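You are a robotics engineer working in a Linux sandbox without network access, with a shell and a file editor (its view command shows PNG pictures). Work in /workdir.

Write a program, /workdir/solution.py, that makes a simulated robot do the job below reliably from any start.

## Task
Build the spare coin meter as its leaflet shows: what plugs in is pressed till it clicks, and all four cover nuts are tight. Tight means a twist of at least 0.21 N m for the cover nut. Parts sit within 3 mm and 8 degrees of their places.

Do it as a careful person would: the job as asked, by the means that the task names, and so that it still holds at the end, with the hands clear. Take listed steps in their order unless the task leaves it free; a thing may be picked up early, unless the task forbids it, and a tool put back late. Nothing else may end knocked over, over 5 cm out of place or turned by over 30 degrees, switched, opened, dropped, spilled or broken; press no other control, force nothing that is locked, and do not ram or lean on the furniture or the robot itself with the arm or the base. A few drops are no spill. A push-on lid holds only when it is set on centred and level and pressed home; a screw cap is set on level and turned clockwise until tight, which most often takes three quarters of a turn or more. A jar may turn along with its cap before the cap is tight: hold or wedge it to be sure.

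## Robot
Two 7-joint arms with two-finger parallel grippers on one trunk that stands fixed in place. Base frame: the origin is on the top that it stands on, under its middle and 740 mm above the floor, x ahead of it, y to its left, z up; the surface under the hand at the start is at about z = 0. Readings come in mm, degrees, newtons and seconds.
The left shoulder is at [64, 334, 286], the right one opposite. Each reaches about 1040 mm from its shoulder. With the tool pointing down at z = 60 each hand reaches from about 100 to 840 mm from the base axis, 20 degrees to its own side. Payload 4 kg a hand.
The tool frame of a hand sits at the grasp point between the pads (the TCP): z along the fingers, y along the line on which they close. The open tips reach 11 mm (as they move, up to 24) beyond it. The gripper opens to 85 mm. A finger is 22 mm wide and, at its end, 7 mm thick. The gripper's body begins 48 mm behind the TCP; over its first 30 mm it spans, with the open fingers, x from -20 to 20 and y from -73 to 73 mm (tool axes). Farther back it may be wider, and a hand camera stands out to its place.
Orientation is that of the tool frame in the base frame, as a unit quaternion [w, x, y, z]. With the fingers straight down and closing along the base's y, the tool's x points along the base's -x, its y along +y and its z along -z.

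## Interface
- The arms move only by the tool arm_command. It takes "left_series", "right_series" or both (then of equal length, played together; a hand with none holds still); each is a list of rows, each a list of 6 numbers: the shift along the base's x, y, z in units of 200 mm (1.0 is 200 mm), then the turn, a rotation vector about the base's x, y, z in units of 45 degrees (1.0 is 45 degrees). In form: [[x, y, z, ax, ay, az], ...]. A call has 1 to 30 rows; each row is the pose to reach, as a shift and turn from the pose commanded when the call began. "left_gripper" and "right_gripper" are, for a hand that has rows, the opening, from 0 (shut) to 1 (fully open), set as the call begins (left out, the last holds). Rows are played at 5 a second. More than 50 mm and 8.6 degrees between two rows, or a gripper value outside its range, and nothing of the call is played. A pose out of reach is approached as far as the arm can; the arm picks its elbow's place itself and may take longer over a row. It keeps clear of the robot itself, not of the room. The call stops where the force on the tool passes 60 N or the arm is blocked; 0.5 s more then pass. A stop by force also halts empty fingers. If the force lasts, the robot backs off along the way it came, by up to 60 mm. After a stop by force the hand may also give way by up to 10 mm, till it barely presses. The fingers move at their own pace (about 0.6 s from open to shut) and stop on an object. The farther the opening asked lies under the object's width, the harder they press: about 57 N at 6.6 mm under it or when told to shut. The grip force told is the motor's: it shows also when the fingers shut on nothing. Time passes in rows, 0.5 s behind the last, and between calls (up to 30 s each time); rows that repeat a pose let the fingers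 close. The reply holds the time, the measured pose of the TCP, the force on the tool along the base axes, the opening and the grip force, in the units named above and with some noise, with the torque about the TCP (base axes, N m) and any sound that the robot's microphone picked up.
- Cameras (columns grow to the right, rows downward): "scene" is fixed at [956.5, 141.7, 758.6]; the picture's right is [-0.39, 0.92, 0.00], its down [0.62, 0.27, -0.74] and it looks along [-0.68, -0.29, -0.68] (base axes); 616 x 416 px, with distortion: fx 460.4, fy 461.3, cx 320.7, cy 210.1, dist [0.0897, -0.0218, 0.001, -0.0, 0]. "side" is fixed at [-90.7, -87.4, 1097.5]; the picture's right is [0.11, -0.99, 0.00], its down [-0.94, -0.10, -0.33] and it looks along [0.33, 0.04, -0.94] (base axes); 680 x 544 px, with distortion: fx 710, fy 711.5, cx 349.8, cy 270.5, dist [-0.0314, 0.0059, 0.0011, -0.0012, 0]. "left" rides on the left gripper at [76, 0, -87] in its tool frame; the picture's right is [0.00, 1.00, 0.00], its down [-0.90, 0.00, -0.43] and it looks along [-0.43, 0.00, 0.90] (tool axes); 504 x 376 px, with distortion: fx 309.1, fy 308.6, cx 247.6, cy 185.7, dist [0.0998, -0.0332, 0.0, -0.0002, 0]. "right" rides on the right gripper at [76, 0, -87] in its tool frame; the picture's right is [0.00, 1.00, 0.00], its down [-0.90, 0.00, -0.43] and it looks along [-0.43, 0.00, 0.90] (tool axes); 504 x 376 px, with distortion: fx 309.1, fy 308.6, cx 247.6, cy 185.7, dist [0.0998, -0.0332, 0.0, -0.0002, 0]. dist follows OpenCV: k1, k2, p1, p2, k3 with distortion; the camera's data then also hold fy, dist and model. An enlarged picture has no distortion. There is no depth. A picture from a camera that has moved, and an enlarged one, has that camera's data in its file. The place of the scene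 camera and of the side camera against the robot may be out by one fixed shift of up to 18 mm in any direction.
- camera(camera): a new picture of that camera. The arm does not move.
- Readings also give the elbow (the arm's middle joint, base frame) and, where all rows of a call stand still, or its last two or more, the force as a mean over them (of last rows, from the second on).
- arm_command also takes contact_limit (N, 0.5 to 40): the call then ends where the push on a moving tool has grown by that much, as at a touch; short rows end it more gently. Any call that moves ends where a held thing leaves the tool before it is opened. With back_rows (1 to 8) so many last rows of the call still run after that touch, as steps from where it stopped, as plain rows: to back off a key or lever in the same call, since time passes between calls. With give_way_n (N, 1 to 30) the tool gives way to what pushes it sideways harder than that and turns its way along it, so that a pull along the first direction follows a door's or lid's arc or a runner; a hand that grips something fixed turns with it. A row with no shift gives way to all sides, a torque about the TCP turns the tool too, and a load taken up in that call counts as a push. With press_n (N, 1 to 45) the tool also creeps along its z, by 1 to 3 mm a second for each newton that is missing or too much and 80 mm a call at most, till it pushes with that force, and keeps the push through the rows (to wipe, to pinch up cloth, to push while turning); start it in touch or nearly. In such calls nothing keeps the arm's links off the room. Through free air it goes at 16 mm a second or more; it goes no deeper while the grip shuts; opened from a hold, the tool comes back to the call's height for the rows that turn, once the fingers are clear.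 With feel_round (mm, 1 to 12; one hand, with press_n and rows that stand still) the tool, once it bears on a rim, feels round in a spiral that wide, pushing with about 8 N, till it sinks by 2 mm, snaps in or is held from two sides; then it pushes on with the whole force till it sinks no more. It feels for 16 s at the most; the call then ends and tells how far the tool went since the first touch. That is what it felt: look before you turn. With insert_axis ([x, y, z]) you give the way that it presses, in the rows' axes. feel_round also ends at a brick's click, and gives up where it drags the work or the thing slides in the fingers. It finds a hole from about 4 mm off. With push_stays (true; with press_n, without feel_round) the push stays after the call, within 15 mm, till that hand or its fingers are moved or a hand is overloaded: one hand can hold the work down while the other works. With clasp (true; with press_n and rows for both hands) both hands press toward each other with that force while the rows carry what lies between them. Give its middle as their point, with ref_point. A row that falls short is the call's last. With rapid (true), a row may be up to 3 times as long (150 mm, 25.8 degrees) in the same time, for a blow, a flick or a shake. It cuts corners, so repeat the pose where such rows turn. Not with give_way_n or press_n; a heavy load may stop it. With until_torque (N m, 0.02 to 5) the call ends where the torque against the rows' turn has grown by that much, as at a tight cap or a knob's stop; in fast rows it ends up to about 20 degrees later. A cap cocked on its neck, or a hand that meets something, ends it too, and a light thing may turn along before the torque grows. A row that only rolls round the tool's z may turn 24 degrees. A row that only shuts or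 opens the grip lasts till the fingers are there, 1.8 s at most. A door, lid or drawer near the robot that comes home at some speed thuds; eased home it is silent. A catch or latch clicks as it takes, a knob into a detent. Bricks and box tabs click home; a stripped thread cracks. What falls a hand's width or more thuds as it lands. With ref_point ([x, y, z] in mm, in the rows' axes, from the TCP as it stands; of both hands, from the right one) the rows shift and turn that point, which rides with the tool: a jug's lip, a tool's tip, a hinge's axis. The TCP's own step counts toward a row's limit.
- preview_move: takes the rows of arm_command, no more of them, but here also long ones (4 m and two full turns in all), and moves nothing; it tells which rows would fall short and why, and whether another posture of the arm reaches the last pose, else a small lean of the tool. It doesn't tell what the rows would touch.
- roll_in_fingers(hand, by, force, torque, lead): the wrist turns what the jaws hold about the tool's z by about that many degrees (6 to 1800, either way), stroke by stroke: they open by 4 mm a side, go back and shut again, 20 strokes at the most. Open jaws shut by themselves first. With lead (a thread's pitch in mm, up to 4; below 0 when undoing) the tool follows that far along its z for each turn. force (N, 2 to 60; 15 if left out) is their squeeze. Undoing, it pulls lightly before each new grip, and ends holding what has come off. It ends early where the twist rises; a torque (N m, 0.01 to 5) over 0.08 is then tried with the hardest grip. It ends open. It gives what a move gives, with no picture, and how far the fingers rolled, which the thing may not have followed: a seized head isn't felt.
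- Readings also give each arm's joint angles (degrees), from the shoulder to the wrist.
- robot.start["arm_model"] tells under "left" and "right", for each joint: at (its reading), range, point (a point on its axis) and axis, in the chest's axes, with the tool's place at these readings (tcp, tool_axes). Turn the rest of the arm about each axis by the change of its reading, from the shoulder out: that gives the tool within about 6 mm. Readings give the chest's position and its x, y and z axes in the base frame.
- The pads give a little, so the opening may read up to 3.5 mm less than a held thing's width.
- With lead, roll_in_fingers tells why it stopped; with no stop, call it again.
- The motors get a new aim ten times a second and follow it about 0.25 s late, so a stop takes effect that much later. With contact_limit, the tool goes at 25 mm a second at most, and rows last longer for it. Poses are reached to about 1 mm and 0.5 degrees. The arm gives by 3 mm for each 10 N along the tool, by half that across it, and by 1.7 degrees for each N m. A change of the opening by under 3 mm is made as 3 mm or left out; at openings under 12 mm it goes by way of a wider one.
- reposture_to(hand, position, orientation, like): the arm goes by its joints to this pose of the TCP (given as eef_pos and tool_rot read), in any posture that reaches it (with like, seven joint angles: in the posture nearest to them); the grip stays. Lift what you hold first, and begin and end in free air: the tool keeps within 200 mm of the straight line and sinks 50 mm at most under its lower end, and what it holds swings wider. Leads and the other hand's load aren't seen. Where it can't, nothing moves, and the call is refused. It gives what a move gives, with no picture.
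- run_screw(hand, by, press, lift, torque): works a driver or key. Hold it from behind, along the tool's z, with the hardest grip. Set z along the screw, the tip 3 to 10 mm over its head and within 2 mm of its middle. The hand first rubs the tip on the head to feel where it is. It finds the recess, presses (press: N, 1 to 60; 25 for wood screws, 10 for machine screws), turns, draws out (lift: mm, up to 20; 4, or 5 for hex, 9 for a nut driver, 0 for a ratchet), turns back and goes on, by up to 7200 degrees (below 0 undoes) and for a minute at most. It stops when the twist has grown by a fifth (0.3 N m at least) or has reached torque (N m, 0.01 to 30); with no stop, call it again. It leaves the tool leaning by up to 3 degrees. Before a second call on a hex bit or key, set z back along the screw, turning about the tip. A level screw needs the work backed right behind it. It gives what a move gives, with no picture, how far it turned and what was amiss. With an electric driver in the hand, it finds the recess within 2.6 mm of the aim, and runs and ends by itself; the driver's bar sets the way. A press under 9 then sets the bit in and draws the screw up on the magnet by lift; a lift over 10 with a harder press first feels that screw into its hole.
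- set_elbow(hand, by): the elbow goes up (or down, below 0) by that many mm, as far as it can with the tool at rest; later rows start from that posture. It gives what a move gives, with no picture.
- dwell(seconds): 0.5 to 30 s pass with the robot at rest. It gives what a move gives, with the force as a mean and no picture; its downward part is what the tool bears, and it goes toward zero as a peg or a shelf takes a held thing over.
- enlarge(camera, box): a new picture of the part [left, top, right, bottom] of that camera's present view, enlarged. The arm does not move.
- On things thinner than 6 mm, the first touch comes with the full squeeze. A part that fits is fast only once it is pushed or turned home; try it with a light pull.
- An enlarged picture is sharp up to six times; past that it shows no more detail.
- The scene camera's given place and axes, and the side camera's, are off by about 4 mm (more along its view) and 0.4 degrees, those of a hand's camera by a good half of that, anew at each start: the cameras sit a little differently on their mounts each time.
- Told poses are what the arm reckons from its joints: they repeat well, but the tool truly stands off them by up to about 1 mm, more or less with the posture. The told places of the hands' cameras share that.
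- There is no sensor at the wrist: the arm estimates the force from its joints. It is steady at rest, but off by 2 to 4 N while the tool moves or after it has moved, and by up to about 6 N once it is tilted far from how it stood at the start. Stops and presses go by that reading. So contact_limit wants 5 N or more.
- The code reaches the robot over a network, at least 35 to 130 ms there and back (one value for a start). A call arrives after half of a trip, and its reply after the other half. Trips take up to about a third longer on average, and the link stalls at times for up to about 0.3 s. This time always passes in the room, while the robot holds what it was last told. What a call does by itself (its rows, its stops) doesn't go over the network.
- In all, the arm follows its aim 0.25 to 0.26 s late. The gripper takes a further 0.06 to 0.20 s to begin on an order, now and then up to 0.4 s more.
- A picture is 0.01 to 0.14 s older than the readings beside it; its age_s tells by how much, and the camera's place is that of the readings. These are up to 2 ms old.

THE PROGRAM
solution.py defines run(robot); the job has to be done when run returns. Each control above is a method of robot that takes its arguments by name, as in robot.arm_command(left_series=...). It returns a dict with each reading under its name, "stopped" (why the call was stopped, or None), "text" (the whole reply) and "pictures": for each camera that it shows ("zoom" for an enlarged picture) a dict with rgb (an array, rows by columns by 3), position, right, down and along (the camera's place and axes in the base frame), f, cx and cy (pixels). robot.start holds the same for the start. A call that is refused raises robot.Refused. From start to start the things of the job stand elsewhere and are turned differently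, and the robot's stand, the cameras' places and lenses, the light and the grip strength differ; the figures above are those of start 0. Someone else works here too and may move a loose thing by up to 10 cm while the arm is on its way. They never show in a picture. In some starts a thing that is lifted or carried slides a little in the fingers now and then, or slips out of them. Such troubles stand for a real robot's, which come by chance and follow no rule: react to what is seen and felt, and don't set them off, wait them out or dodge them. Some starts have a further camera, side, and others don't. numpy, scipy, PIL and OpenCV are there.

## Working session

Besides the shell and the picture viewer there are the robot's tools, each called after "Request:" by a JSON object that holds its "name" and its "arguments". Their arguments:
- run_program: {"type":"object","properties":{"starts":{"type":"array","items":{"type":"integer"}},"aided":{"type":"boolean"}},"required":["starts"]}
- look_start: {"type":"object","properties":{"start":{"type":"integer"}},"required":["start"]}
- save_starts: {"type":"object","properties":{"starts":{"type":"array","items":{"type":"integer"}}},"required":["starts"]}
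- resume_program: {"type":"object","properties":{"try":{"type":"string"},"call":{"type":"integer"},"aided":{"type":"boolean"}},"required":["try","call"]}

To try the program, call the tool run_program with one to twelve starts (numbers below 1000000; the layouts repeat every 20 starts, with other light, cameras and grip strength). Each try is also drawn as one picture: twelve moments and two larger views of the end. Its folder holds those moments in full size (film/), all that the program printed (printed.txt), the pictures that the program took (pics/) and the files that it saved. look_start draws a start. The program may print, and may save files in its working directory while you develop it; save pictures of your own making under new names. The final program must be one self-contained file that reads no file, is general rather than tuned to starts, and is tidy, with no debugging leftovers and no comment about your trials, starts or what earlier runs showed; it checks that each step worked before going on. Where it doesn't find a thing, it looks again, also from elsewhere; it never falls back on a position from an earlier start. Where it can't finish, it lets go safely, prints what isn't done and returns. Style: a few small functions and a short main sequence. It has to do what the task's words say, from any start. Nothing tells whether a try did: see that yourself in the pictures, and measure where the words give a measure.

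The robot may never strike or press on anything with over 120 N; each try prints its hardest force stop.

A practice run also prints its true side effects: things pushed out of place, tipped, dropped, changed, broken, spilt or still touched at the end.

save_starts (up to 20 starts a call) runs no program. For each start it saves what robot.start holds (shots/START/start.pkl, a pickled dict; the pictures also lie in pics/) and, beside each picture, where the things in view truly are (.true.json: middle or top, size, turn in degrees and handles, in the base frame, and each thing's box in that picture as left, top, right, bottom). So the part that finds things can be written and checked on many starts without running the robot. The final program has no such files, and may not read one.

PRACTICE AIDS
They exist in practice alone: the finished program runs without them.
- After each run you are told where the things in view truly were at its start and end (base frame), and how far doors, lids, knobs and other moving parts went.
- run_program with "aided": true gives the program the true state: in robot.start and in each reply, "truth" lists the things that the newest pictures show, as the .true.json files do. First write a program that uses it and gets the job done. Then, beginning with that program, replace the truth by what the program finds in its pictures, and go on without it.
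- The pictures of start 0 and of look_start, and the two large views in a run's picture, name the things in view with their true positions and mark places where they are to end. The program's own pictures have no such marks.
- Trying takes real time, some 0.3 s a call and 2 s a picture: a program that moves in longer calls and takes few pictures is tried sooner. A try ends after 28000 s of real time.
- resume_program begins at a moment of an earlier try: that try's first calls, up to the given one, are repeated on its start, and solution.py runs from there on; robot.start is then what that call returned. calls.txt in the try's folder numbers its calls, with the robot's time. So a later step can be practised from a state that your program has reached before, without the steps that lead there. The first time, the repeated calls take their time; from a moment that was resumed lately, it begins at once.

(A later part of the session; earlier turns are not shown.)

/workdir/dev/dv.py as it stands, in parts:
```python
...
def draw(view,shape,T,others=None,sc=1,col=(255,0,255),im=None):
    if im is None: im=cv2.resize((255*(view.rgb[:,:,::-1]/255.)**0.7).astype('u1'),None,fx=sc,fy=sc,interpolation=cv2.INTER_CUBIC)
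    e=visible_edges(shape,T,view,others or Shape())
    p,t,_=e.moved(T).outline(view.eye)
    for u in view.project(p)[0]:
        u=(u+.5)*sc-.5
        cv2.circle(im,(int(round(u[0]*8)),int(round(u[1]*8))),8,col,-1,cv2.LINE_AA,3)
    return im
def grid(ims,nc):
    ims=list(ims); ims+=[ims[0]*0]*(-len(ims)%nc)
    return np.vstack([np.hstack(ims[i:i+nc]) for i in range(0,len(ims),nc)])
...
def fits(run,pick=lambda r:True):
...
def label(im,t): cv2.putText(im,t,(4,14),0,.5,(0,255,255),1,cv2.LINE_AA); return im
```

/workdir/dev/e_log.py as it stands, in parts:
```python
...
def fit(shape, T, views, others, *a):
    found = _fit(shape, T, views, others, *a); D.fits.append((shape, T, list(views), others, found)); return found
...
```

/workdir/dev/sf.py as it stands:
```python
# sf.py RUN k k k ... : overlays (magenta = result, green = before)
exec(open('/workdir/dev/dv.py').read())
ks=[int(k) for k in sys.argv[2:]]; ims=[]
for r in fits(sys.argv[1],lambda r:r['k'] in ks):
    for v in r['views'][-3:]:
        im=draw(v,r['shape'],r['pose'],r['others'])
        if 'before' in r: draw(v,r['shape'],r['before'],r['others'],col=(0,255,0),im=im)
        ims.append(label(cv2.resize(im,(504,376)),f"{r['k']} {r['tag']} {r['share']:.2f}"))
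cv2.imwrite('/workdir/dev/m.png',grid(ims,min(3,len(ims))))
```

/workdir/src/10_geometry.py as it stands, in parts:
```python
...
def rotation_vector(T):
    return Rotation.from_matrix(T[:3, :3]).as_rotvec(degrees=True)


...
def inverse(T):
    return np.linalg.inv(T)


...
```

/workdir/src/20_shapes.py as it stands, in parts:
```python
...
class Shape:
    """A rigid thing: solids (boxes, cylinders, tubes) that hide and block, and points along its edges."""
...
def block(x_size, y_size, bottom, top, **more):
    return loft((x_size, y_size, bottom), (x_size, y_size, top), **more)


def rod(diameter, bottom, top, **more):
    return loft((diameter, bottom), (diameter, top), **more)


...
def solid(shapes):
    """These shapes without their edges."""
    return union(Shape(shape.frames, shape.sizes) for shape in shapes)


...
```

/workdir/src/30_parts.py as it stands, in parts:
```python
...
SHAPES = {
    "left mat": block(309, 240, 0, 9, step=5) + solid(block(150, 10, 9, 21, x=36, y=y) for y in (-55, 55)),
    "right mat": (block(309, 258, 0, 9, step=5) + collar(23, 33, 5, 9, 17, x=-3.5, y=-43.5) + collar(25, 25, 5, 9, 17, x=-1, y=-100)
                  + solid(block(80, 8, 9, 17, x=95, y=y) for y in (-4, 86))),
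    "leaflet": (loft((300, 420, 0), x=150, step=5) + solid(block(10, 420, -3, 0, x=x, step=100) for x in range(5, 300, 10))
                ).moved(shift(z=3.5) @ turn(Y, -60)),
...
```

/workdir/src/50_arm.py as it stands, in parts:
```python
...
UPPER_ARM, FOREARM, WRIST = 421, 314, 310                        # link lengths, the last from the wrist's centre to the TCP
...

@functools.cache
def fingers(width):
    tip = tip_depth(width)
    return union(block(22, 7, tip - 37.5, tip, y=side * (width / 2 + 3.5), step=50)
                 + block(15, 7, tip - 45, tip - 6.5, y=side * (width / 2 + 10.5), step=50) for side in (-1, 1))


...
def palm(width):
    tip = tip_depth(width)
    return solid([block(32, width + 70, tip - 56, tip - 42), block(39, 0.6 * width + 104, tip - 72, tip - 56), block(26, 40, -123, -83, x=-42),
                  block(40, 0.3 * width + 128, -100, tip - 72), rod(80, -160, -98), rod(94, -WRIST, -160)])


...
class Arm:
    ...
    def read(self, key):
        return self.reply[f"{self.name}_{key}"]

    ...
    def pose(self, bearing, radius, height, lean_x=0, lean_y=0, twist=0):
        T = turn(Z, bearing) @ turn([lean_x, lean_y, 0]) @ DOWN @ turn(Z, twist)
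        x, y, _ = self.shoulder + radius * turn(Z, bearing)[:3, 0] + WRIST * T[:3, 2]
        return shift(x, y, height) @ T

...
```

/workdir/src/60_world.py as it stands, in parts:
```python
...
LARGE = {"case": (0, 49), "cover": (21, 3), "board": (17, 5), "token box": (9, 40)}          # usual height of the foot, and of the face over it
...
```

View /workdir/dev/m.png

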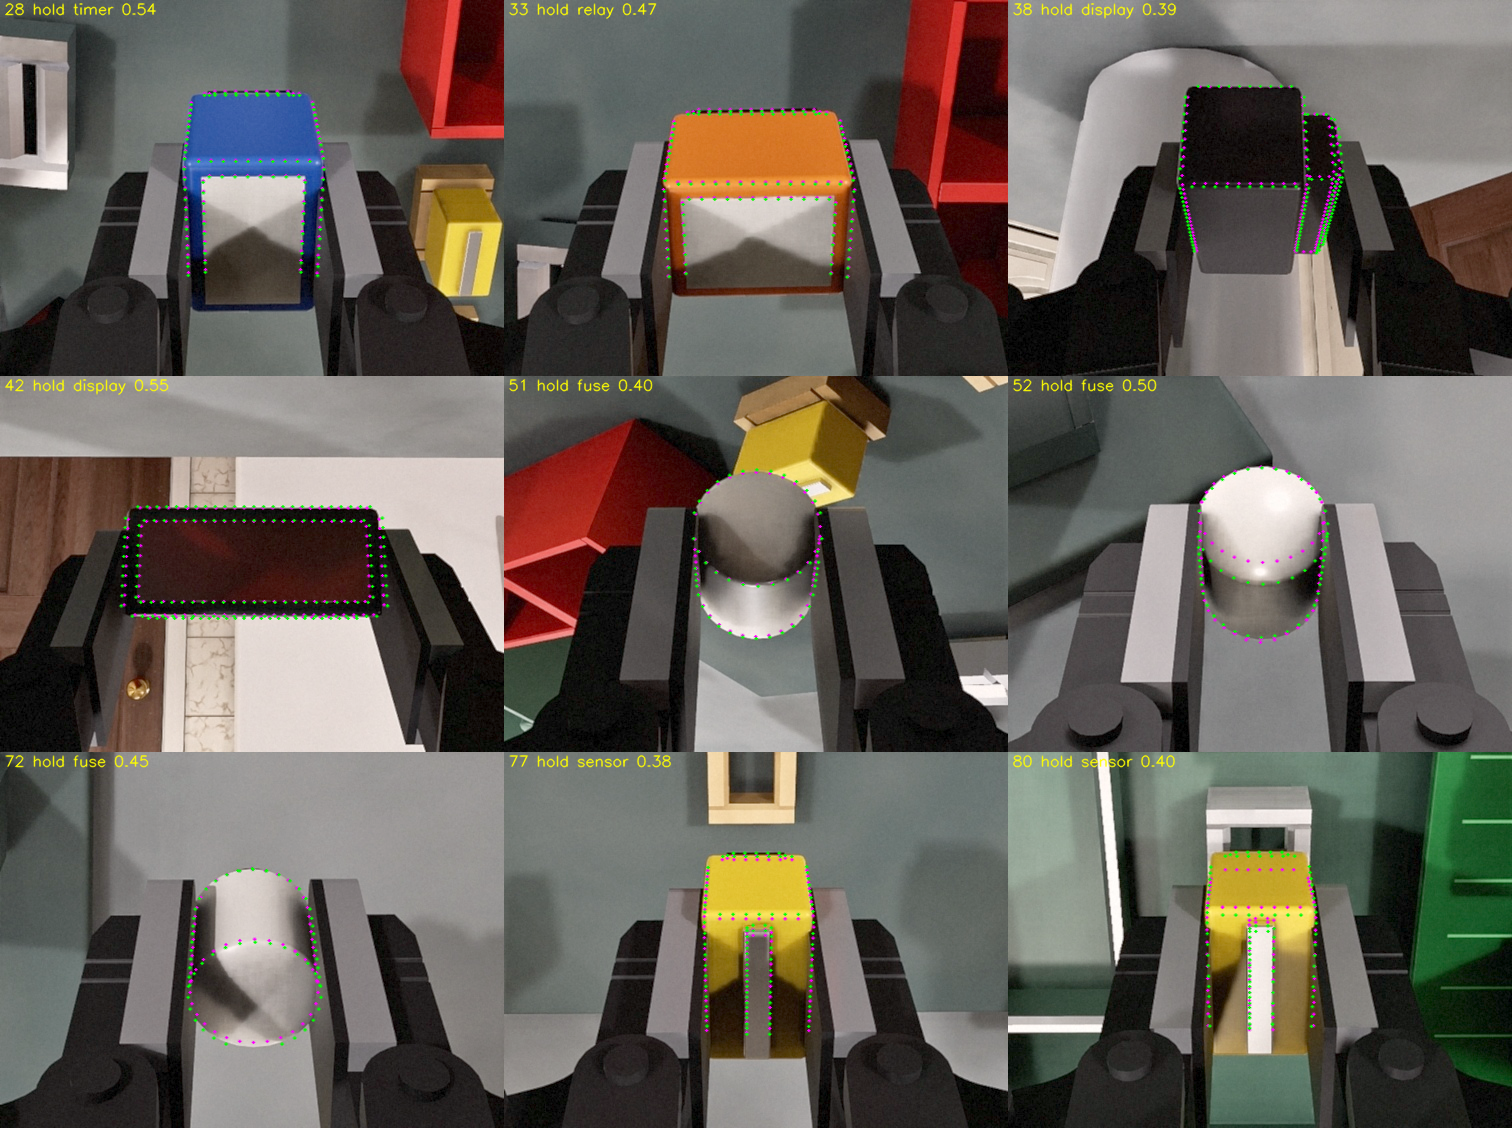

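```bash
cd /workdir && awk '/\[  1147 c846/{p=1} p' runs/024_start1/printed.txt | grep -v "settled\| arm_ r  \[\| arm_ l  \[\|identify\|large" | cut -c1-260 | head -75
```

```text
[  1147 c846 r1413] sight [ 0.4 -0.6 -0.2] [-0. -0.  0.] #98 share 0.50 n 504 v1
[  1153 c851 r1421] sight [ 0.2  0.1 -0.3] [-0. -0.  0.] #99 share 0.46 n 844 v2
[  1153 c852 r1422] hold [ 0.4 -0.1  1.7] [-0.  -0.1 -0. ] err [-0.1  0.7 -1. ] tilt 0/0 yaw 88.4/-92.0 #100 share 0.52 n 158 v1
[  1159 c857 r1432]     arm_ r {'press_n': 20} [289.1 158.6  43.9] F [0.1, -0.1, 17.8] w 23.9 47.4 []
[  1161 c858 r1436]     arm_ r {'press_n': 5} [288.5 157.3  44.3] F [-0.5, 1.9, 4.5] w 23.9 48.1 []
[  1161 c858 r1436] PRESS chute proud -0.2 [ 0.2  0.6 -0.2] [ 1.4 -0.7  0.1] 
[  1164 c860 r1439] LET GO opening 39 lean 1 ('chute', array([288.6, 157. ,  24.5]))
[  1164 c860 r1439] ===== token box 7
[  1175 c872 r1449] examine token box right [ 1.4  0.4 -0.3] [ 0.1 -1.5  0.1] err [ 0.8  0.4 -1. ] tilt 1/0 yaw 90.2/-90.0 #101 share 0.51 n 1760 v3
[  1175 c872 r1450] PICK token box right [ 300.2 -105.4   54.8] lean 1 cost 3.1 width 6 opening 21 strain 0.3
[  1180 c877 r1454] confirm token box [0.2 0.2 0. ] [0.  0.1 0.2] #102 share 0.64 n 521 v1
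[  1185 c881 r1460] hold [ 0.7 -0.1 -0.8] [ 0.1 -0.1 -0.2] err [ 1.6  0.3 -0.1] tilt 1/0 yaw 90.9/-89.0 #103 share 0.55 n 441 v1
[  1189 c885 r1465] sight [-0.3  1.   0. ] [0. 0. 0.] #104 share 0.38 n 616 v1
[  1195 c890 r1473] sight [ 0.2 -0.4 -0.4] [-0.  0. -0.] #105 share 0.41 n 1316 v2
[  1195 c891 r1474] hold [ 0.3 -0.1  0.6] [-0.   0.7 -0. ] err [ 1.6 -0.2 -0.7] tilt 1/1 yaw 88.4/-92.0 #106 share 0.55 n 442 v1
[  1202 c896 r1484]     arm_ r {'press_n': 20} [236.1 109.2  52.1] F [0.3, -0.1, 18.4] w 6.1 46.7 []
[  1203 c897 r1488]     arm_ r {'press_n': 5} [235.6 107.8  52.2] F [0.5, 0.9, 6.5] w 6.1 46.5 []
[  1203 c897 r1488] PRESS token box proud -0.2 [ 1.6 -0.8 -0.2] [ 0.4 -2.3  0.3] 
[  1207 c899 r1491] LET GO opening 21 lean 2 ('token box', array([237.9, 108. ,  25.3]))
[  1207 c899 r1491] ===== cover 8
[  1225 c914 r1506] examine cover left [-1.  -0.8 -0.3] [ 0.   0.3 -0. ] err [-0.   0.4 -2.6] tilt 0/0 yaw -89.9/-90.0 #107 share 0.64 n 1562 v3
[  1239 c926 r1521] examine case left [ 0.6  0.3 -1.2] [ 0.3 -0.1 -0.1] err [ 0.6  0.9 -2.4] tilt 0/0 yaw -91.7/-92.0 #108 share 0.40 n 9584 v3
[  1245 c930 r1526] sight [ 0.1 -1.6  1.3] [ 0. -0.  0.] #109 share 0.62 n 2149 v1
[  1249 c935 r1530] sight [-0.   0.   0.1] [-0.  0.  0.] #110 share 0.54 n 4586 v2
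[  1249 c935 r1530] PICK cover left [357.  360.4  49.9] lean 0 cost 3.1 width 13 opening 28 strain 0.6
[  1255 c940 r1534] confirm cover [ 1.  -0.3  0.1] [-0.  -0.5  0. ] #111 share 0.54 n 236 v1
[  1260 c944 r1539] hold [ 0.5 -0.1 -1.5] [-0.  -0.5 -0. ] err [ 0.4 -0.5 -0.4] tilt 1/0 yaw -89.7/-90.0 #112 share 0.57 n 155 v1
[  1264 c949 r1545] hold [-0.  -0.  -0.1] [0.  0.2 0. ] err [ 0.5 -0.6 -1. ] tilt 1/0 yaw -91.5/-91.0 #113 share 0.62 n 154 v1
[  1271 c954 r1556]     arm_ l {'press_n': 15} [319.4 105.8  79. ] F [-1.7, 3.1, 9.5] w 14.1 48.1 []
[  1271 c954 r1556] PRESS cover proud -0.1 [-0.1 -0.2 -0.1] [0.  0.  0.2] 
[  1274 c956 r1559] LET GO opening 28 lean 0 ('cover', array([315.5, 105.2,  60.4]))
[  1274 c956 r1559] ===== nut 9
[  1299 c972 r1580] examine nut right [-0.2 -0.7  0.9] [  1.3  -0.2 107.4] err [-0.7 -0.1 -0.4] tilt 1/0 yaw -0.2/-90.0 #114 share 0.65 n 537 v3
[  1314 c984 r1594] examine case right [-0.8  0.3  1.1] [-0.2  0.4  0.1] err [ 0.1 -0.3  0.1] tilt 0/0 yaw -91.5/-92.0 #115 share 0.62 n 2367 v3
[  1314 c984 r1594] PICK nut right [192.5 269.8  35.8] lean 1 cost 4.3 width 28 opening 43 strain 1.2
[  1323 c989 r1600] confirm nut [0.5 0.4 0. ] [-0.  0.  0.] #116 share 0.79 n 182 v1
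[  1329 c993 r1606] hold [ 0.2 -0.1  0.1] [-0.  -0.2 -0. ] err [ 0.2 -0.1 -0.6] tilt 1/0 yaw 163.6/-90.0 #117 share 0.64 n 166 v1
[  1332 c997 r1609] sight [ 0.5 -0.1 -0. ] [ 0. -0. -0.] #118 share 0.59 n 89 v1
[  1335 c1002 r1613] sight [-0.2  0.2 -0.4] [-0. -0. -0.] #119 share 0.54 n 175 v2
[  1335 c1003 r1614] hold [-0.  -0.1 -0. ] [-0.  -0.1 -0. ] err [-0.2  0.4 -1. ] tilt 0/1 yaw 163.3/-90.0 #120 share 0.71 n 166 v1
[  1342 c1008 r1623]     arm_ r {'press_n': 8} [220.3 194.8  86.1] F [-1.3, -0.8, 8.8] w 27.9 47.6 []
[  1342 c1008 r1623] PRESS nut proud 4.9 [-0.5  0.9  4.9] [ 1.7 -0.2 -0.1] 
[  1405 c1009 r1724]     roll r {'by': 1800} [220.3 195.6  83.2] F [-0.4, 1.4, 1.1] w 42.4 0.0 ['fingers rolled: 910.0', 'strokes: 6']
[  1465 c1010 r1835]     roll r {'by': 1800} [219.8 196.2  80.4] F [0.4, 1.3, 0.1] w 41.6 0.1 ['fingers rolled: 720.0', 'strokes: 5']
[  1519 c1011 r1932]     roll r {'by': 1800} [220.4 195.4  78.8] F [-1.2, 0.4, 1.3] w 40.3 0.1 ['fingers rolled: 502.0', 'strokes: 5', 'stopped: the twist at the wrist rose to the torque asked for']
[  1522 c1013 r1935] LET GO opening 43 lean 2 
[  1522 c1013 r1935] ===== nut 10
[  1536 c1025 r1950] examine nut right [-0.   0.3  1.5] [  0.3  -0.9 -12.1] err [-0.6  0.3 -0.3] tilt 1/0 yaw 167.9/177.0 #121 share 0.65 n 556 v3
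[  1536 c1025 r1950] PICK nut right [211.5 320.   35.9] lean 1 cost 4.5 width 28 opening 43 strain 1.3
[  1543 c1030 r1956] confirm nut [0.3 0.3 0. ] [-0.  0.  0.] #122 share 0.80 n 182 v1
[  1548 c1034 r1963] hold [-0.6 -0.1  0.7] [-0.  -0.6 -0. ] err [-0.3  0.3 -0.4] tilt 1/0 yaw -3.3/177.0 #123 share 0.58 n 169 v1
[  1552 c1038 r1968] sight [-0.5 -0.6 -0. ] [-0.  0.  0.] #124 share 0.65 n 101 v1
[  1556 c1043 r1973] sight [-0.   0.1 -0.2] [-0.  0.  0.] #125 share 0.50 n 199 v2
[  1556 c1044 r1974] hold [-0.  -0.  -0.1] [-0.  -0.3 -0. ] err [ 0.2 -0.1 -1. ] tilt 1/1 yaw -31.7/148.0 #126 share 0.68 n 169 v1
[  1562 c1049 r1985]     arm_ r {'press_n': 8} [413.8 190.1  87.1] F [-1.1, 2.1, 7.2] w 27.9 48.0 []
[  1562 c1049 r1985] PRESS nut proud 5.7 [0.  0.8 5.7] [ 0.6 -1.3  0.7] 
[  1624 c1050 r2107]     roll r {'by': 1800} [413.4 190.8  82.9] F [1.8, 0.9, 1.7] w 41.6 0.0 ['fingers rolled: 900.0', 'strokes: 6']
[  1696 c1051 r2241]     roll r {'by': 1800} [413.3 190.3  79.6] F [0.0, 3.2, 1.5] w 41.6 0.0 ['fingers rolled: 900.0', 'strokes: 6']
[  1738 c1052 r2329]     roll r {'by': 1800} [414.  191.   78.4] F [0.9, 2.6, 2.2] w 40.3 0.1 ['fingers rolled: 350.0', 'strokes: 4', 'stopped: the twist at the wrist rose to the torque asked for']
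[  1741 c1054 r2331] LET GO opening 43 lean 1 
[  1741 c1054 r2331] ===== nut 11
[  1762 c1070 r2354] examine case left [ 1.3  0.3 -2.1] [-0.  -0.4 -0.1] err [ 1.  -0.4 -2.6] tilt 0/0 yaw -91.6/-92.0 #127 share 0.49 n 3266 v3
[  1762 c1070 r2354] PICK nut left [215.2 384.3  36. ] lean 22 cost 13.1 width 28 opening 43 strain 0.5
[  1773 c1075 r2362] confirm nut [-0. -0. -0.] [ 0. -0. -0.] #128 share 0.76 n 169 v1
[  1778 c1079 r2368] hold [-1.3 -0.   1.6] [-0.   0.2  0. ] err [-2.1  0.2 -2.2] tilt 1/0 yaw -89.5/-105.0 #129 share 0.60 n 159 v1
[  1784 c1084 r2377] hold [-0.6 -0.   0.8] [-0.  0.  0.] err [-2.4 -1.9 -3.5] tilt 0/2 yaw -60.0/-75.0 #130 share 0.60 n 159 v1
[  1788 c1086 r2382]     arm_ l {'press_n': 8} [308.2 529.1  27.2] F [0.7, -0.3, 9.2] w 26.9 47.9 []
[  1792 c1088 r2385] LET GO opening 43 lean 20 ('nut', array([299.8, 524.3,   4.1]))
[  1792 c1088 r2385] ===== nut 11
[  1792 c1088 r2386] PICK nut left [ 37.6 426.8  26.5] lean 40 cost 14.7 width 28 opening 43 strain 0.2
[  1799 c1093 r2392] confirm nut [-0.8 -0.6  0. ] [-0.  0.  0.] #131 share 0.79 n 171 v1
[  1804 c1097 r2399] hold [-1.4  0.   1.6] [ 0.  -0.4 -0. ] err [-0.5 -1.9 -2. ] tilt 0/0 yaw -174.6/62.0 #132 share 0.58 n 159 v1
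[  1812 c1102 r2410] hold [-0.6  0.   0.8] [-0.  -0.2  0. ] err [-2.1 -1.4 -2.2] tilt 0/1 yaw 120.3/-3.0 #133 share 0.58 n 160 v1
[  1816 c1104 r2415]     arm_ l {'press_n': 8} [361.3 533.9  26.4] F [1.8, 0.3, 6.8] w 26.9 47.5 []
[  1819 c1106 r2418] LET GO opening 43 lean 40 ('nut', array([345.3, 524.8,   5.3]))
```

```bash
cd /workdir && awk '/===== display/{p=1} p' runs/024_start3/printed.txt | grep -v "settled\| arm_ r  \[\| arm_ l  \[\|identify\|large\|sight\|confirm\|=====\|press_n': [58]}" | cut -c1-200 | head -72
```

```text
[   455 c354 r554] examine display left [0.9 0.1 0.7] [-0.2 -0.8  0.3] err [ 0.7  0.4 -1.5] tilt 90/90 yaw -85.4/-86.0 #36 share 0.63 n 607 v3
[   472 c366 r572] examine case left [ 0.9  0.6 -0.2] [-0.1 -0.  -0.3] err [ 0.2 -0.2 -1.9] tilt 0/0 yaw -93.1/-93.0 #37 share 0.55 n 7919 v3
[   472 c366 r572] PICK display left [ 287.3 -155.5   33.9] lean 30 cost 20.8 width 52 opening 67 strain 2.5
[   490 c376 r587] hold [-0.6  0.   0. ] [ 0.  -0.3  0. ] err [ 1.1  0.8 -1.3] tilt 90/90 yaw -85.4/-85.0 #39 share 0.53 n 177 v1
[   499 c381 r598] hold [ 0.  -0.   0.1] [-0.   0.2  0. ] err [ 0.5 -1.1 -0.5] tilt 0/0 yaw 29.7/30.0 #40 share 0.66 n 177 v1
[   507 c385 r605] LET GO opening 67 lean 60 ('display', array([ 284.4, -210.1,   23.2]))
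[   528 c401 r625] examine display right [-1.6  1.   0.3] [ 0.2  0.9 -0.6] err [-0.9 -0.1 -0.5] tilt 1/0 yaw 29.5/30.0 #41 share 0.62 n 570 v3
[   551 c416 r646] examine display left [ 1.1  0.3 -0.6] [-0.2 -0.7  0.5] err [ 0.   0.2 -1.1] tilt 0/0 yaw 30.1/30.0 #42 share 0.77 n 581 v3
[   551 c416 r648] PICK display left [ 284.1 -208.8   41.2] lean 0 cost 6.4 width 52 opening 67 strain 0.7
[   566 c425 r661] hold [-1.  -0.   0.8] [-0.   0.5 -0. ] err [ 0.2  0.3 -1.9] tilt 0/0 yaw 30.3/30.0 #44 share 0.66 n 146 v1
[   576 c435 r676] hold [-0.  -0.   0.1] [-0.  -0.1 -0. ] err [-0.5  0.3 -2.2] tilt 0/0 yaw 87.1/87.0 #47 share 0.54 n 125 v1
[   583 c440 r688]     arm_ l {'press_n': 45} [467.3 139.7  49.9] F [-2.1, 3.0, 43.1] w 52.1 51.9 ['heard: snap']
[   585 c441 r692] PRESS display proud -1.9 [-0.4  0.7 -1.9] [ 0.1 -0.   0.1] heard: snap
[   588 c443 r697] LET GO opening 56 lean 0 ('display', array([465.1, 140.9,  30.5]))
fuse: there is no way to take hold of the fuse
[   850 c644 r951]     repo r  [225.1 -44.1 379.3] F [-0.9, 0.3, -0.8] w 85.2 0.0 []
fuse: no fuse was found
fuse: no fuse was found
[  1498 c1162 r1612] examine case right [-1.3 -0.4 -1.5] [-0.4  0.1 -0.1] err [-0.7  0.1 -2.4] tilt 0/0 yaw -93.0/-93.0 #95 share 0.51 n 7561 v3
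[  1498 c1162 r1612] PICK fuse right [ 364.5 -220.2   42.7] lean 0 cost 8.4 width 18 opening 33 strain 0.2
[  1510 c1171 r1622] hold [-1.6  0.   1.6] [ 0. -0. -0.] err [-1.4 -0.3 -4.3] tilt 1/0 yaw 120.0/-90.0 #97 share 0.36 n 63 v1
[  1521 c1181 r1638] hold [ 0.6  0.  -0.8] [ 0.  -0.1  0. ] err [-0.4 -0.5 -3.3] tilt 1/1 yaw -138.0/12.0 #100 share 0.35 n 62 v1
[  1526 c1183 r1646]     arm_ r {'press_n': 45} [463.  190.   48.5] F [-1.7, -2.9, 43.9] w 18.0 51.6 ['heard: snap']
[  1527 c1184 r1650] PRESS fuse proud -5.2 [-0.2 -1.4 -5.2] [-0.5  0.3  0.1] heard: snap
[  1531 c1186 r1655] LET GO opening 27 lean 1 ('fuse', array([463.5, 188. ,  24.5]))
[  1531 c1186 r1658] PICK sensor right [ 473.6 -206.7   36.7] lean 30 cost 16.0 width 28 opening 43 strain 0.7
[  1550 c1195 r1673] hold [-1.8  0.   1.6] [ 0.  -0.2 -0. ] err [-2.   2.1 -1.6] tilt 90/90 yaw 24.5/24.0 #102 share 0.51 n 121 v1
[  1560 c1200 r1686] hold [-0.6  0.   5.7] [0.  0.3 0. ] err [-2.1  1.5 -2.6] tilt 1/1 yaw -150.1/-150.0 #103 share 0.51 n 123 v1
[  1567 c1204 r1693] LET GO opening 43 lean 60 ('sensor', array([180.6,  45.5,  11.9]))
[  1578 c1216 r1705] examine sensor right [ 1.1 -1.5  0.5] [  0.4  -0.9 179.6] err [-0.3  0.1 -1.6] tilt 0/0 yaw 29.5/-150.0 #104 share 0.71 n 412 v3
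[  1578 c1216 r1707] PICK sensor right [181.6  44.1  35. ] lean 0 cost 3.2 width 16 opening 31 strain 0.4
[  1596 c1225 r1721] hold [ 2.6  0.  -4.7] [ 0.  -0.4 -0. ] err [1.9 1.1 3.4] tilt 0/0 yaw 29.5/-150.0 #106 share 0.55 n 93 v1
[  1603 c1230 r1729] hold [-2.3  0.   4. ] [ 0.  -0.2  0. ] err [-0.5  0.2 -1. ] tilt 0/0 yaw 89.8/-90.0 #107 share 0.62 n 98 v1
[  1610 c1234 r1736] LET GO opening 31 lean 0 ('sensor', array([180.1,  44.7,  13.2]))
[  1623 c1247 r1750] examine sensor right [-0.3 -0.4 -0.8] [0.7 0.1 0. ] err [-0.1 -0.9 -1.5] tilt 0/0 yaw 90.0/-90.0 #108 share 0.74 n 405 v3
[  1623 c1247 r1752] PICK sensor right [179.9  44.   35.1] lean 0 cost 3.2 width 16 opening 31 strain 0.3
[  1639 c1256 r1765] hold [-0.8  0.   0.8] [ 0.  -0.6  0. ] err [-0.1 -0.5 -2.2] tilt 0/0 yaw 90.3/-90.0 #110 share 0.55 n 102 v1
[  1649 c1266 r1780] hold [ 1.7  0.  -3.2] [ 0.  -0.2  0. ] err [-0.3  1.2  1. ] tilt 0/0 yaw 86.7/-93.0 #113 share 0.54 n 87 v1
[  1657 c1271 r1792]     arm_ r {'press_n': 45} [352.5 124.4  42. ] F [-2.3, -2.3, 44.9] w 16.1 51.3 ['heard: snap']
[  1658 c1272 r1795] PRESS sensor proud 1.4 [-0.   1.7  1.4] [0.8 0.2 0.2] heard: snap
[  1662 c1274 r1799] LET GO opening 31 lean 1 ('sensor', array([352.5, 125.8,  21.8]))
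[  1662 c1274 r1803] PICK chute right [ 560.4 -198.9   27.6] lean 30 cost 16.2 width 40 opening 55 strain 0.9
[  1672 c1277 r1810]     repo r  [244.2 -55.1 379.8] F [0.6, 1.6, -1.9] w 30.7 0.1 []
[  1689 c1286 r1825] hold [ 0.1  0.  -0.5] [-0.   0.1  0. ] err [-0.7  0.3 -1.2] tilt 90/90 yaw 126.8/-53.0 #115 share 0.62 n 250 v1
[  1698 c1291 r1839] hold [-1.1 -0.   1.3] [-0.  -0.4  0. ] err [-2.   1.8 -1.7] tilt 0/0 yaw -150.0/30.0 #116 share 0.60 n 250 v1
[  1705 c1295 r1847] LET GO opening 55 lean 61 ('chute', array([180.2,  45. ,  17.3]))
[  1717 c1307 r1859] examine chute right [ 1.2 -1.7  0.3] [  0.5  -0.3 179.7] err [-0.7 -0.5 -1.4] tilt 0/0 yaw 29.8/30.0 #117 share 0.65 n 901 v3
[  1717 c1307 r1861] PICK chute right [181.4  43.5  36. ] lean 0 cost 3.5 width 24 opening 39 strain 0.4
[  1734 c1316 r1875] hold [-0.6 -0.   0.8] [-0.   0.1  0. ] err [-1.2 -1.1 -2.9] tilt 0/0 yaw 29.8/30.0 #119 share 0.57 n 166 v1
chute: the chute slipped out of the fingers
chute: there is no way to take hold of the chute
chute: there is no way to take hold of the chute
chute: there is no way to take hold of the chute
chute: there is no way to take hold of the chute
chute: no chute was found
chute: no chute was found
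[  3690 c2859 r3908] examine case right [-0.8 -0.4 -1.3] [-0.   0.1 -0.2] err [-0.3 -0.6 -2.4] tilt 0/0 yaw -93.1/-93.0 #221 share 0.54 n 8084 v3
[  3690 c2859 r3908] PICK chute right [360.3  28.   32.1] lean 4 cost 25.6 width 40 opening 55 strain 0.5
chute: the chute does not lie as it did
[  3710 c2877 r3931] examine chute right [0. 0. 0.] [ 0. -0.  0.] err [ -1.8 -41.2 -22.7] tilt 84/32 yaw 0.0/3.0 #223 share 0.31 n 396 v3
chute: the chute is not where it was
chute: no chute was found
chute: there is no way to take hold of the chute
Not done: chute, token box, cover, nut, nut, nut, nut, mouthpiece, cap
[  4303 c3332 r4559] END
```

```bash
cd /workdir && awk '/\[  1819 c1106/{p=1} p' runs/024_start1/printed.txt | grep -v "settled\| arm_ r  \[\| arm_ l  \[\|identify\|large\|====\|confirm" | cut -c1-220 | head -42; echo; awk '/\[   588 c443/{p=1} p' runs/024_start3/printed.txt | grep "fuse" | cut -c1-170 | head -24;  awk '/\[  1734 c1316/{p=1} p' runs/024_start3/printed.txt | head -8 | cut -c1-330
```

```text
[  1819 c1106 r2418] LET GO opening 43 lean 40 ('nut', array([345.3, 524.8,   5.3]))
[  1831 c1120 r2430] examine nut left [3.1 2.1 1.2] [ 0.2 -0.3 24.1] err [-0.1  0.4 -1.7] tilt 0/0 yaw -35.9/-75.0 #134 share 0.66 n 539 v3
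[  1831 c1120 r2431] PICK nut left [302.8 526.3  25.4] lean 0 cost 2.9 width 28 opening 43 strain 0.2
[  1846 c1129 r2444] hold [ 1.5 -0.  -2.2] [-0.   0.1  0. ] err [1.1 0.3 0.1] tilt 1/0 yaw -55.2/-75.0 #136 share 0.57 n 162 v1
[  1850 c1133 r2451] sight [-0.3 -0.5  0. ] [-0.  0.  0.] #137 share 0.63 n 62 v1
[  1854 c1138 r2457] sight [0.1 0.8 0. ] [-0.  0.  0.] #138 share 0.35 n 130 v2
[  1854 c1139 r2458] hold [-0.6 -0.   0.9] [-0.  -0.1  0. ] err [ 1.1 -0.5 -0.1] tilt 0/0 yaw -151.6/-172.0 #139 share 0.65 n 162 v1
[  1859 c1142 r2470]     arm_ l {'press_n': 8} [215.7  21.7  84.9] F [-0.3, 0.9, 7.8] w 26.9 47.7 []
[  1859 c1142 r2470] PRESS nut proud 7.2 [-0.4 -0.6  7.2] [ 0.1  0.1 -0.2] 
[  1923 c1143 r2623]     roll l {'by': 1800} [215.5  22.1  83.1] F [0.3, 0.6, -0.1] w 40.3 0.0 ['fingers rolled: 950.0', 'strokes: 6']
[  1995 c1144 r2773]     roll l {'by': 1800} [215.3  22.1  81.4] F [0.7, 0.8, 0.9] w 40.7 0.1 ['fingers rolled: 900.0', 'strokes: 6']
[  2034 c1145 r2854]     roll l {'by': 1800} [215.2  22.4  80.7] F [3.2, 0.0, 0.4] w 40.3 0.0 ['fingers rolled: 322.0', 'strokes: 4', 'stopped: the twist at the wrist rose to the torque asked for']
[  2052 c1159 r2873] examine nut left [2.2 1.8 0.3] [  -0.7   -0.  -119.9] err [-0.5  0.6 -1.4] tilt 0/0 yaw -0.1/-3.0 #140 share 0.65 n 535 v3
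[  2052 c1159 r2873] PICK nut left [347.6 526.5  25.7] lean 0 cost 2.9 width 28 opening 43 strain 0.3
[  2066 c1168 r2886] hold [ 0.9 -0.  -0.7] [-0.   0.2  0. ] err [ 0.6  0.6 -0.2] tilt 0/0 yaw -61.0/-4.0 #142 share 0.64 n 162 v1
[  2071 c1172 r2895] sight [-0.1 -0.6  0. ] [-0.  0. -0.] #143 share 0.44 n 62 v1
[  2075 c1177 r2902] sight [0. 0. 0.] [-0. -0.  0.] #144 share 0.23 n 129 v2
[  2082 c1182 r2913] hold [-0. -0.  0.] [-0.   0.1  0. ] err [ 0.5  0.1 -1. ] tilt 0/0 yaw -89.8/-33.0 #145 share 0.65 n 162 v1
[  2085 c1184 r2919]     arm_ l {'press_n': 8} [359.6 360.1  34.4] F [-0.5, -0.4, 6.2] w 26.9 48.6 []
[  2089 c1186 r2923] LET GO opening 43 lean 0 ('nut', array([360.1, 360.2,  15.1]))
nut: the seat of the nut is not where it was
[  2099 c1199 r2936] examine nut left [-0.3  0.2 -0.1] [  0.1   1.3 -66. ] err [-0.   0.4 -1. ] tilt 1/0 yaw -155.9/-34.0 #146 share 0.64 n 562 v3
[  2117 c1211 r2956] examine case left [0.3 0.7 0.1] [ 0.2 -0.  -0. ] err [ 1.  -0.1 -2.5] tilt 0/0 yaw -91.6/-92.0 #147 share 0.50 n 3132 v3
[  2117 c1211 r2956] PICK nut left [360.3 360.1  35.1] lean 1 cost 2.9 width 28 opening 43 strain 0.2
[  2133 c1220 r2971] hold [ 0.9 -0.  -0.6] [-0.   0.5  0. ] err [ 1.2  0.4 -0.1] tilt 1/0 yaw -99.0/-34.0 #149 share 0.67 n 166 v1
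[  2137 c1224 r2977] sight [-0.5 -0.7  0. ] [-0.  0. -0.] #150 share 0.38 n 62 v1
[  2141 c1229 r2984] sight [-1.4  2.2  0. ] [-0.  0.  0.] #151 share 0.33 n 125 v2
[  2141 c1230 r2985] hold [ 0.  -0.   0.1] [-0.   0.4  0. ] err [ 0.4 -0.9 -0.9] tilt 0/1 yaw -151.6/-86.0 #152 share 0.72 n 166 v1
[  2147 c1235 r2998]     arm_ l {'press_n': 8} [214.3  23.5  93.6] F [0.9, 1.5, 7.9] w 27.5 47.3 []
[  2147 c1235 r2998] PRESS nut proud 15.4 [-0.   0.1 15.4] [ 0.1 -0.1  0. ] 
[  2210 c1236 r3117]     roll l {'by': 1800} [219.3  21.7  94.5] F [2.0, -0.9, 0.5] w 41.2 0.1 ['fingers rolled: 950.0', 'strokes: 6']
[  2282 c1237 r3245]     roll l {'by': 1800} [222.   24.4  93.6] F [1.6, 0.3, 0.2] w 40.7 0.0 ['fingers rolled: 900.0', 'strokes: 6']
[  2354 c1238 r3387]     roll l {'by': 1800} [221.7  24.6  93.1] F [0.4, 0.7, 0.8] w 40.3 0.2 ['fingers rolled: 900.0', 'strokes: 6']
[  2426 c1239 r3504]     roll l {'by': 1800} [223.8  24.7  93.2] F [1.4, 0.3, -0.3] w 40.3 0.0 ['fingers rolled: 900.0', 'strokes: 6']
[  2497 c1240 r3623]     roll l {'by': 1800} [223.7  23.9  93.5] F [1.3, -0.6, 1.4] w 40.7 0.1 ['fingers rolled: 890.0', 'strokes: 6']
[  2569 c1241 r3733]     roll l {'by': 1800} [226.2  24.8  93.6] F [0.9, 0.6, 0.5] w 40.7 0.0 ['fingers rolled: 900.0', 'strokes: 6']
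[  2589 c1254 r3751] examine nut left [0. 0. 0.] [-0.  0.  0.] err [-54.1 169.3 -46. ] tilt 1/0 yaw -98.8/126.0 #153 share 0.01 n 542 v3
nut: the nut is not where it was
nut: no nut was found
nut: there is no way to take hold of the nut
nut: there is no way to take hold of the nut
nut: there is no way to take hold of the nut

[   588 c443 r697] ===== fuse 4
fuse: there is no way to take hold of the fuse
[   824 c632 r928] identify NOTHING ['fuse'] [ 79.5 529.5   4.5] #59 share 0.03 n 166 v3
[   856 c649 r958] identify NOTHING ['fuse'] [-39.  133.5   4.5] #60 share 0.35 n 156 v2
[   877 c665 r979] identify NOTHING ['fuse'] [321.  561.    4.5] #61 share 0.14 n 180 v3
[   907 c679 r1008] identify NOTHING ['fuse'] [-36.  403.5   4.5] #62 share 0.12 n 204 v3
[   924 c691 r1025] identify NOTHING ['fuse'] [-40.5 150.    4.5] #63 share 0.10 n 236 v3
[   943 c704 r1044] identify NOTHING ['fuse'] [-18.  556.5   4.5] #64 share 0.07 n 190 v3
[   943 c704 r1044] ===== fuse 4
fuse: no fuse was found
[  1160 c886 r1283] identify NOTHING ['fuse'] [280.5 609.    4.5] #76 share 0.13 n 231 v3
[  1170 c898 r1295] identify NOTHING ['fuse'] [271.5 595.5   4.5] #77 share 0.17 n 193 v3
[  1183 c910 r1308] identify NOTHING ['fuse'] [157.5 609.    4.5] #78 share 0.01 n 169 v3
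[  1196 c922 r1322] identify NOTHING ['fuse'] [156.  592.5   4.5] #79 share 0.02 n 215 v3
[  1212 c934 r1338] identify NOTHING ['fuse'] [-30.  465.    4.5] #80 share 0.12 n 283 v3
[  1224 c946 r1352] identify NOTHING ['fuse'] [243.  553.5   4.5] #81 share 0.19 n 238 v3
[  1224 c946 r1352] ===== fuse 4
fuse: no fuse was found
[  1464 c1135 r1584] identify NOTHING ['fuse'] [421.5 192.   39.7] #93 share 0.35 n 149 v3
[  1482 c1150 r1599] identify fuse [ 364.6 -220.1   19.8] tilt 0 err [-0.4 -0.1 -3.2] tilt 0/0 yaw 0.8/-90.0 #94 share 0.76 n 141 v3
[  1482 c1150 r1599] ===== fuse 4
[  1498 c1162 r1612] PICK fuse right [ 364.5 -220.2   42.7] lean 0 cost 8.4 width 18 opening 33 strain 0.2
[  1505 c1167 r1617] confirm fuse [ 0.2  0.2 -0. ] [-0.  0. -0.] #96 share 0.77 n 46 v1
[  1527 c1184 r1650] PRESS fuse proud -5.2 [-0.2 -1.4 -5.2] [-0.5  0.3  0.1] heard: snap
[  1734 c1316 r1875] hold [-0.6 -0.   0.8] [-0.   0.1  0. ] err [-1.2 -1.1 -2.9] tilt 0/0 yaw 29.8/30.0 #119 share 0.57 n 166 v1
[  1736 c1318 r1878]     arm_ r  [334.9 130.3 131.9] F [0.0, -0.1, -1.1] w 0.0 41.5 ['stopped in row 9 (right hand): the held thing left the tool; the commanded pose is now the measured one']
chute: the chute slipped out of the fingers
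[  1786 c1377 r1927] large case [382.6 145.   33.1] err [ 0.6 -0.  -0.9] tilt 0/0 yaw -93.0/-93.0 #120 share 0.54 n 8220 v4
[  1786 c1377 r1930] large cover [402.7 410.8  30.8] err [-0.3  0.8 -1.2] tilt 0/0 yaw -89.8/-90.0 #121 share 0.75 n 1254 v4
[  1786 c1377 r1932] large token box [362.5 -57.8  28. ] err [ 0.5  0.2 -1. ] tilt 1/0 yaw 90.3/-90.0 #122 share 0.61 n 2597 v4
[  1824 c1392 r1965] identify cap [ 181.8 -135.9    6. ] tilt 1 err [-0.2  0.1 -2. ] tilt 1/0 yaw -0.3/47.0 #123 share 0.77 n 159 v3
[  1844 c1407 r1985] identify nut [231.4 390.3  14.9] tilt 0 err [-0.6  0.3 -1.1] tilt 0/0 yaw 168.1/-172.0 #124 share 0.77 n 526 v3
```

```bash
cd /workdir
python3 - <<'E'
p='/workdir/src/50_arm.py'; s=open(p).read()
a=s.index('    return solid([block(32, width + 70'); b=s.index('@functools.cache\ndef finger_skin')
s=s[:a]+'''    knuckles = [block(32, 35, tip - 56, tip - 42, y=side * (width / 2 + 17.5)) + block(39, 50, tip - 72, tip - 56, y=side * (0.3 * width + 27))
                for side in (-1, 1)]
    return solid([*knuckles, block(26, 40, -123, -83, x=-42), block(40, 0.3 * width + 128, -100, tip - 72), rod(80, -160, -98), rod(94, -WRIST, -160)])


'''+s[b:]
open(p,'w').write(s)
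E
cat > dev/q1.py <<'E'
exec(open('/workdir/dev/dv.py').read())
def holds(run):
    out=[]; last=None
    for r in fits(run,lambda r:r['tag'].split()[0] in('hold','confirm')):
        if r['tag'].startswith('confirm'): last=None; continue
        v=r['views'][0]; w=round(2*abs(v.blind.frames[0,1,3])-7); v.blind=fingers(w)+palm(w)
        r['first']=last is None; r['kind']=r['tag'][5:]; r['shape']=SHAPES[r['kind']]
        r['T0']=r['before'] if last is None else last
        last=r['T0']; out.append(r)
    return out
if __name__=='__main__':
    H=holds('024_start1')+holds('024_start3'); ims=[]
    for r in H:
        f=fit(r['shape'],r['T0'],r['views'],Shape(),(1.5,1,.7,.5),(300,5,300,1,100,30))
        print(r['run'][-2:],r['k'],r['kind'],r['first'],(f.pose-r['T0'])[:3,3],rotation_vector(f.pose@inverse(r['T0'])),round(f.share,2),f.count)
        if r['first']:
            ims.append(label(draw(r['views'][0],r['shape'],f.pose),f"{r['k']} {r['kind']} {f.share:.2f}"))
    cv2.imwrite('/workdir/dev/m.png',grid([ims[i] for i in (0,3,5,6,8,9,12,13,14,15,16,17)],4))
E
python3 dev/q1.py
```

```text
t1 23 board True [-0.01 -0.17  0.11] [ 0.03  0.06 -0.06] 0.61 1094
t1 26 board False [-0.05 -0.16  0.11] [ 0.04  0.06 -0.08] 0.6 1094
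t1 28 timer True [ 0.09 -0.01 -0.01] [-0.   -0.05 -0.  ] 0.55 122
t1 31 timer False [ 0.05 -0.01  0.  ] [-0. -0. -0.] 0.54 122
t1 33 relay True [ 0.25 -0.01  0.  ] [-0.   -0.02 -0.  ] 0.47 126
t1 36 relay False [ 0.12 -0.01  0.01] [-0.   -0.05 -0.  ] 0.49 126
t1 38 display True [-0.07 -0.02  0.02] [-0.    0.13 -0.  ] 0.29 166
t1 39 display False [ 0.35 -0.02  0.02] [-0.   -0.02  0.  ] 0.33 166
t1 42 display True [-0.    0.01  0.01] [ 0.   -0.03  0.  ] 0.38 157
t1 43 display False [-0.09  0.01  0.02] [ 0.   -0.03  0.  ] 0.47 157
t1 46 display True [ 0.16 -0.02  0.02] [-0.   -0.09 -0.  ] 0.61 152
t1 49 display False [ 0.27 -0.01  0.02] [-0.   -0.13 -0.  ] 0.5 152
t1 51 fuse True [-0.08  0.    0.  ] [-0.   -0.02 -0.  ] 0.43 48
t1 52 fuse False [-0.09 -0.    0.  ] [-0.    0.01 -0.  ] 0.43 48
t1 68 fuse True [0.07 0.   0.  ] [0. 0. 0.] 0.32 59
t1 69 fuse False [0.17 0.   0.01] [ 0.   -0.01  0.  ] 0.35 59
t1 72 fuse True [0.1  0.   0.01] [ 0.   -0.02  0.  ] 0.28 62
t1 75 fuse False [0.15 0.   0.01] [ 0.   -0.04  0.  ] 0.32 62
t1 77 sensor True [ 0.14 -0.02  0.  ] [-0.   -0.01 -0.  ] 0.41 108
t1 80 sensor False [ 0.25 -0.03  0.01] [-0.   -0.04 -0.  ] 0.39 108
t1 81 sensor False [-0.22 -0.03 -0.  ] [-0.    0.02 -0.  ] 0.35 108
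t1 82 sensor False [-0.04 -0.03  0.  ] [-0.    0.01 -0.  ] 0.32 108
t1 83 sensor False [ 0.03 -0.01  0.  ] [-0. -0. -0.] 0.41 108
t1 84 sensor False [-0.05 -0.02 -0.  ] [-0.    0.01 -0.  ] 0.38 108
t1 85 sensor False [-0.15 -0.01 -0.01] [-0.    0.02  0.  ] 0.34 108
t1 88 sensor True [ 0.19 -0.    0.  ] [ 0.  0. -0.] 0.62 108
t1 89 sensor False [ 0.24 -0.02  0.  ] [-0.   -0.03 -0.  ] 0.54 108
t1 92 sensor True [ 0.24 -0.03  0.01] [-0.   -0.01 -0.  ] 0.36 108
t1 95 sensor False [ 0.25 -0.03  0.01] [-0.   -0.01  0.  ] 0.43 108
t1 97 chute True [ 0.13 -0.06  0.03] [-0.01 -0.09 -0.  ] 0.4 250
t1 100 chute False [ 0.22 -0.04  0.03] [-0.01 -0.04 -0.  ] 0.45 250
t1 103 token box True [ 0.3  -0.04  0.02] [ 0.02  0.03 -0.04] 0.46 461
t1 106 token box False [ 0.82 -0.04 -0.01] [ 0.01  0.48 -0.03] 0.47 462
t1 112 cover True [ 0.06 -0.07 -0.  ] [-0.01 -0.04 -0.  ] 0.34 177
t1 113 cover False [-0.05 -0.05 -0.01] [-0.   -0.03 -0.  ] 0.3 177
t1 117 nut True [ 0.24 -0.05  0.01] [-0.   -0.03  0.  ] 0.61 173
t1 120 nut False [ 0.23 -0.05  0.01] [-0.   -0.03  0.  ] 0.64 173
t1 123 nut True [-0.02 -0.05 -0.  ] [-0.   -0.06 -0.  ] 0.56 173
t1 126 nut False [-0.06 -0.05  0.  ] [-0.   -0.04  0.  ] 0.6 173
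t1 129 nut True [-0.18 -0.02  0.  ] [-0.    0.09  0.  ] 0.59 157
t1 130 nut False [-0.23 -0.02  0.  ] [-0.   0.1  0. ] 0.58 157
t1 132 nut True [-0.28  0.   -0.01] [ 0.   -0.01 -0.  ] 0.62 157
t1 133 nut False [-0.27  0.   -0.01] [ 0.   -0.02 -0.  ] 0.63 157
t1 136 nut True [ 0.02 -0.02 -0.02] [-0.   -0.07  0.  ] 0.63 171
t1 139 nut False [ 0.01 -0.02 -0.02] [-0.   -0.07 -0.  ] 0.59 171
t1 142 nut True [ 0.41 -0.02  0.  ] [-0. -0. -0.] 0.64 171
t1 145 nut False [ 0.39 -0.02  0.  ] [-0.   -0.02 -0.  ] 0.65 171
t1 149 nut True [ 0.42 -0.03  0.02] [-0.    0.05 -0.  ] 0.69 173
t1 152 nut False [ 0.43 -0.03  0.01] [-0.    0.06 -0.  ] 0.68 173
t3 22 board True [ 0.27  0.04 -0.15] [-0.05  0.22  0.1 ] 0.61 1107
t3 25 board False [ 0.15  0.03 -0.08] [-0.04  0.1   0.07] 0.5 1106
t3 27 timer True [ 0.2   0.02 -0.01] [0.   0.02 0.  ] 0.58 122
t3 30 timer False [ 0.02  0.01 -0.01] [ 0.   -0.04  0.  ] 0.54 122
t3 32 relay True [ 0.05  0.01 -0.02] [ 0.    0.14 -0.  ] 0.43 126
t3 35 relay False [-0.24  0.01 -0.01] [0.   0.05 0.  ] 0.42 126
t3 39 display True [-0.44 -0.   -0.01] [ 0.   -0.02 -0.  ] 0.5 177
t3 40 display False [-0.46 -0.01 -0.  ] [-0.    0.03 -0.  ] 0.64 177
t3 44 display True [-0.66  0.01 -0.03] [ 0.    0.06 -0.  ] 0.58 152
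t3 47 display False [-0.58 -0.   -0.02] [ 0.    0.01 -0.  ] 0.45 152
t3 97 fuse True [-0.27  0.    0.  ] [ 0.   -0.01 -0.  ] 0.25 63
t3 100 fuse False [-0.23  0.   -0.  ] [ 0.   -0.01  0.  ] 0.3 63
t3 102 sensor True [-0.39  0.   -0.01] [ 0.    0.05 -0.  ] 0.52 121
t3 103 sensor False [0.77 0.   0.02] [ 0.   -0.08  0.  ] 0.13 123
t3 106 sensor True [-0.14  0.02 -0.01] [ 0.    0.06 -0.  ] 0.47 108
t3 107 sensor False [ 0.03  0.   -0.  ] [-0.   -0.03  0.  ] 0.59 108
t3 110 sensor True [-0.3   0.02 -0.01] [ 0.   -0.01  0.  ] 0.63 108
t3 113 sensor False [-0.26  0.01 -0.01] [0. 0. 0.] 0.57 108
t3 115 chute True [-0.2   0.01 -0.01] [-0.    0.05  0.  ] 0.64 250
t3 116 chute False [-0.19  0.   -0.  ] [0.   0.04 0.  ] 0.64 250
t3 119 chute True [-0.22  0.   -0.02] [-0.   -0.01  0.  ] 0.61 250
```

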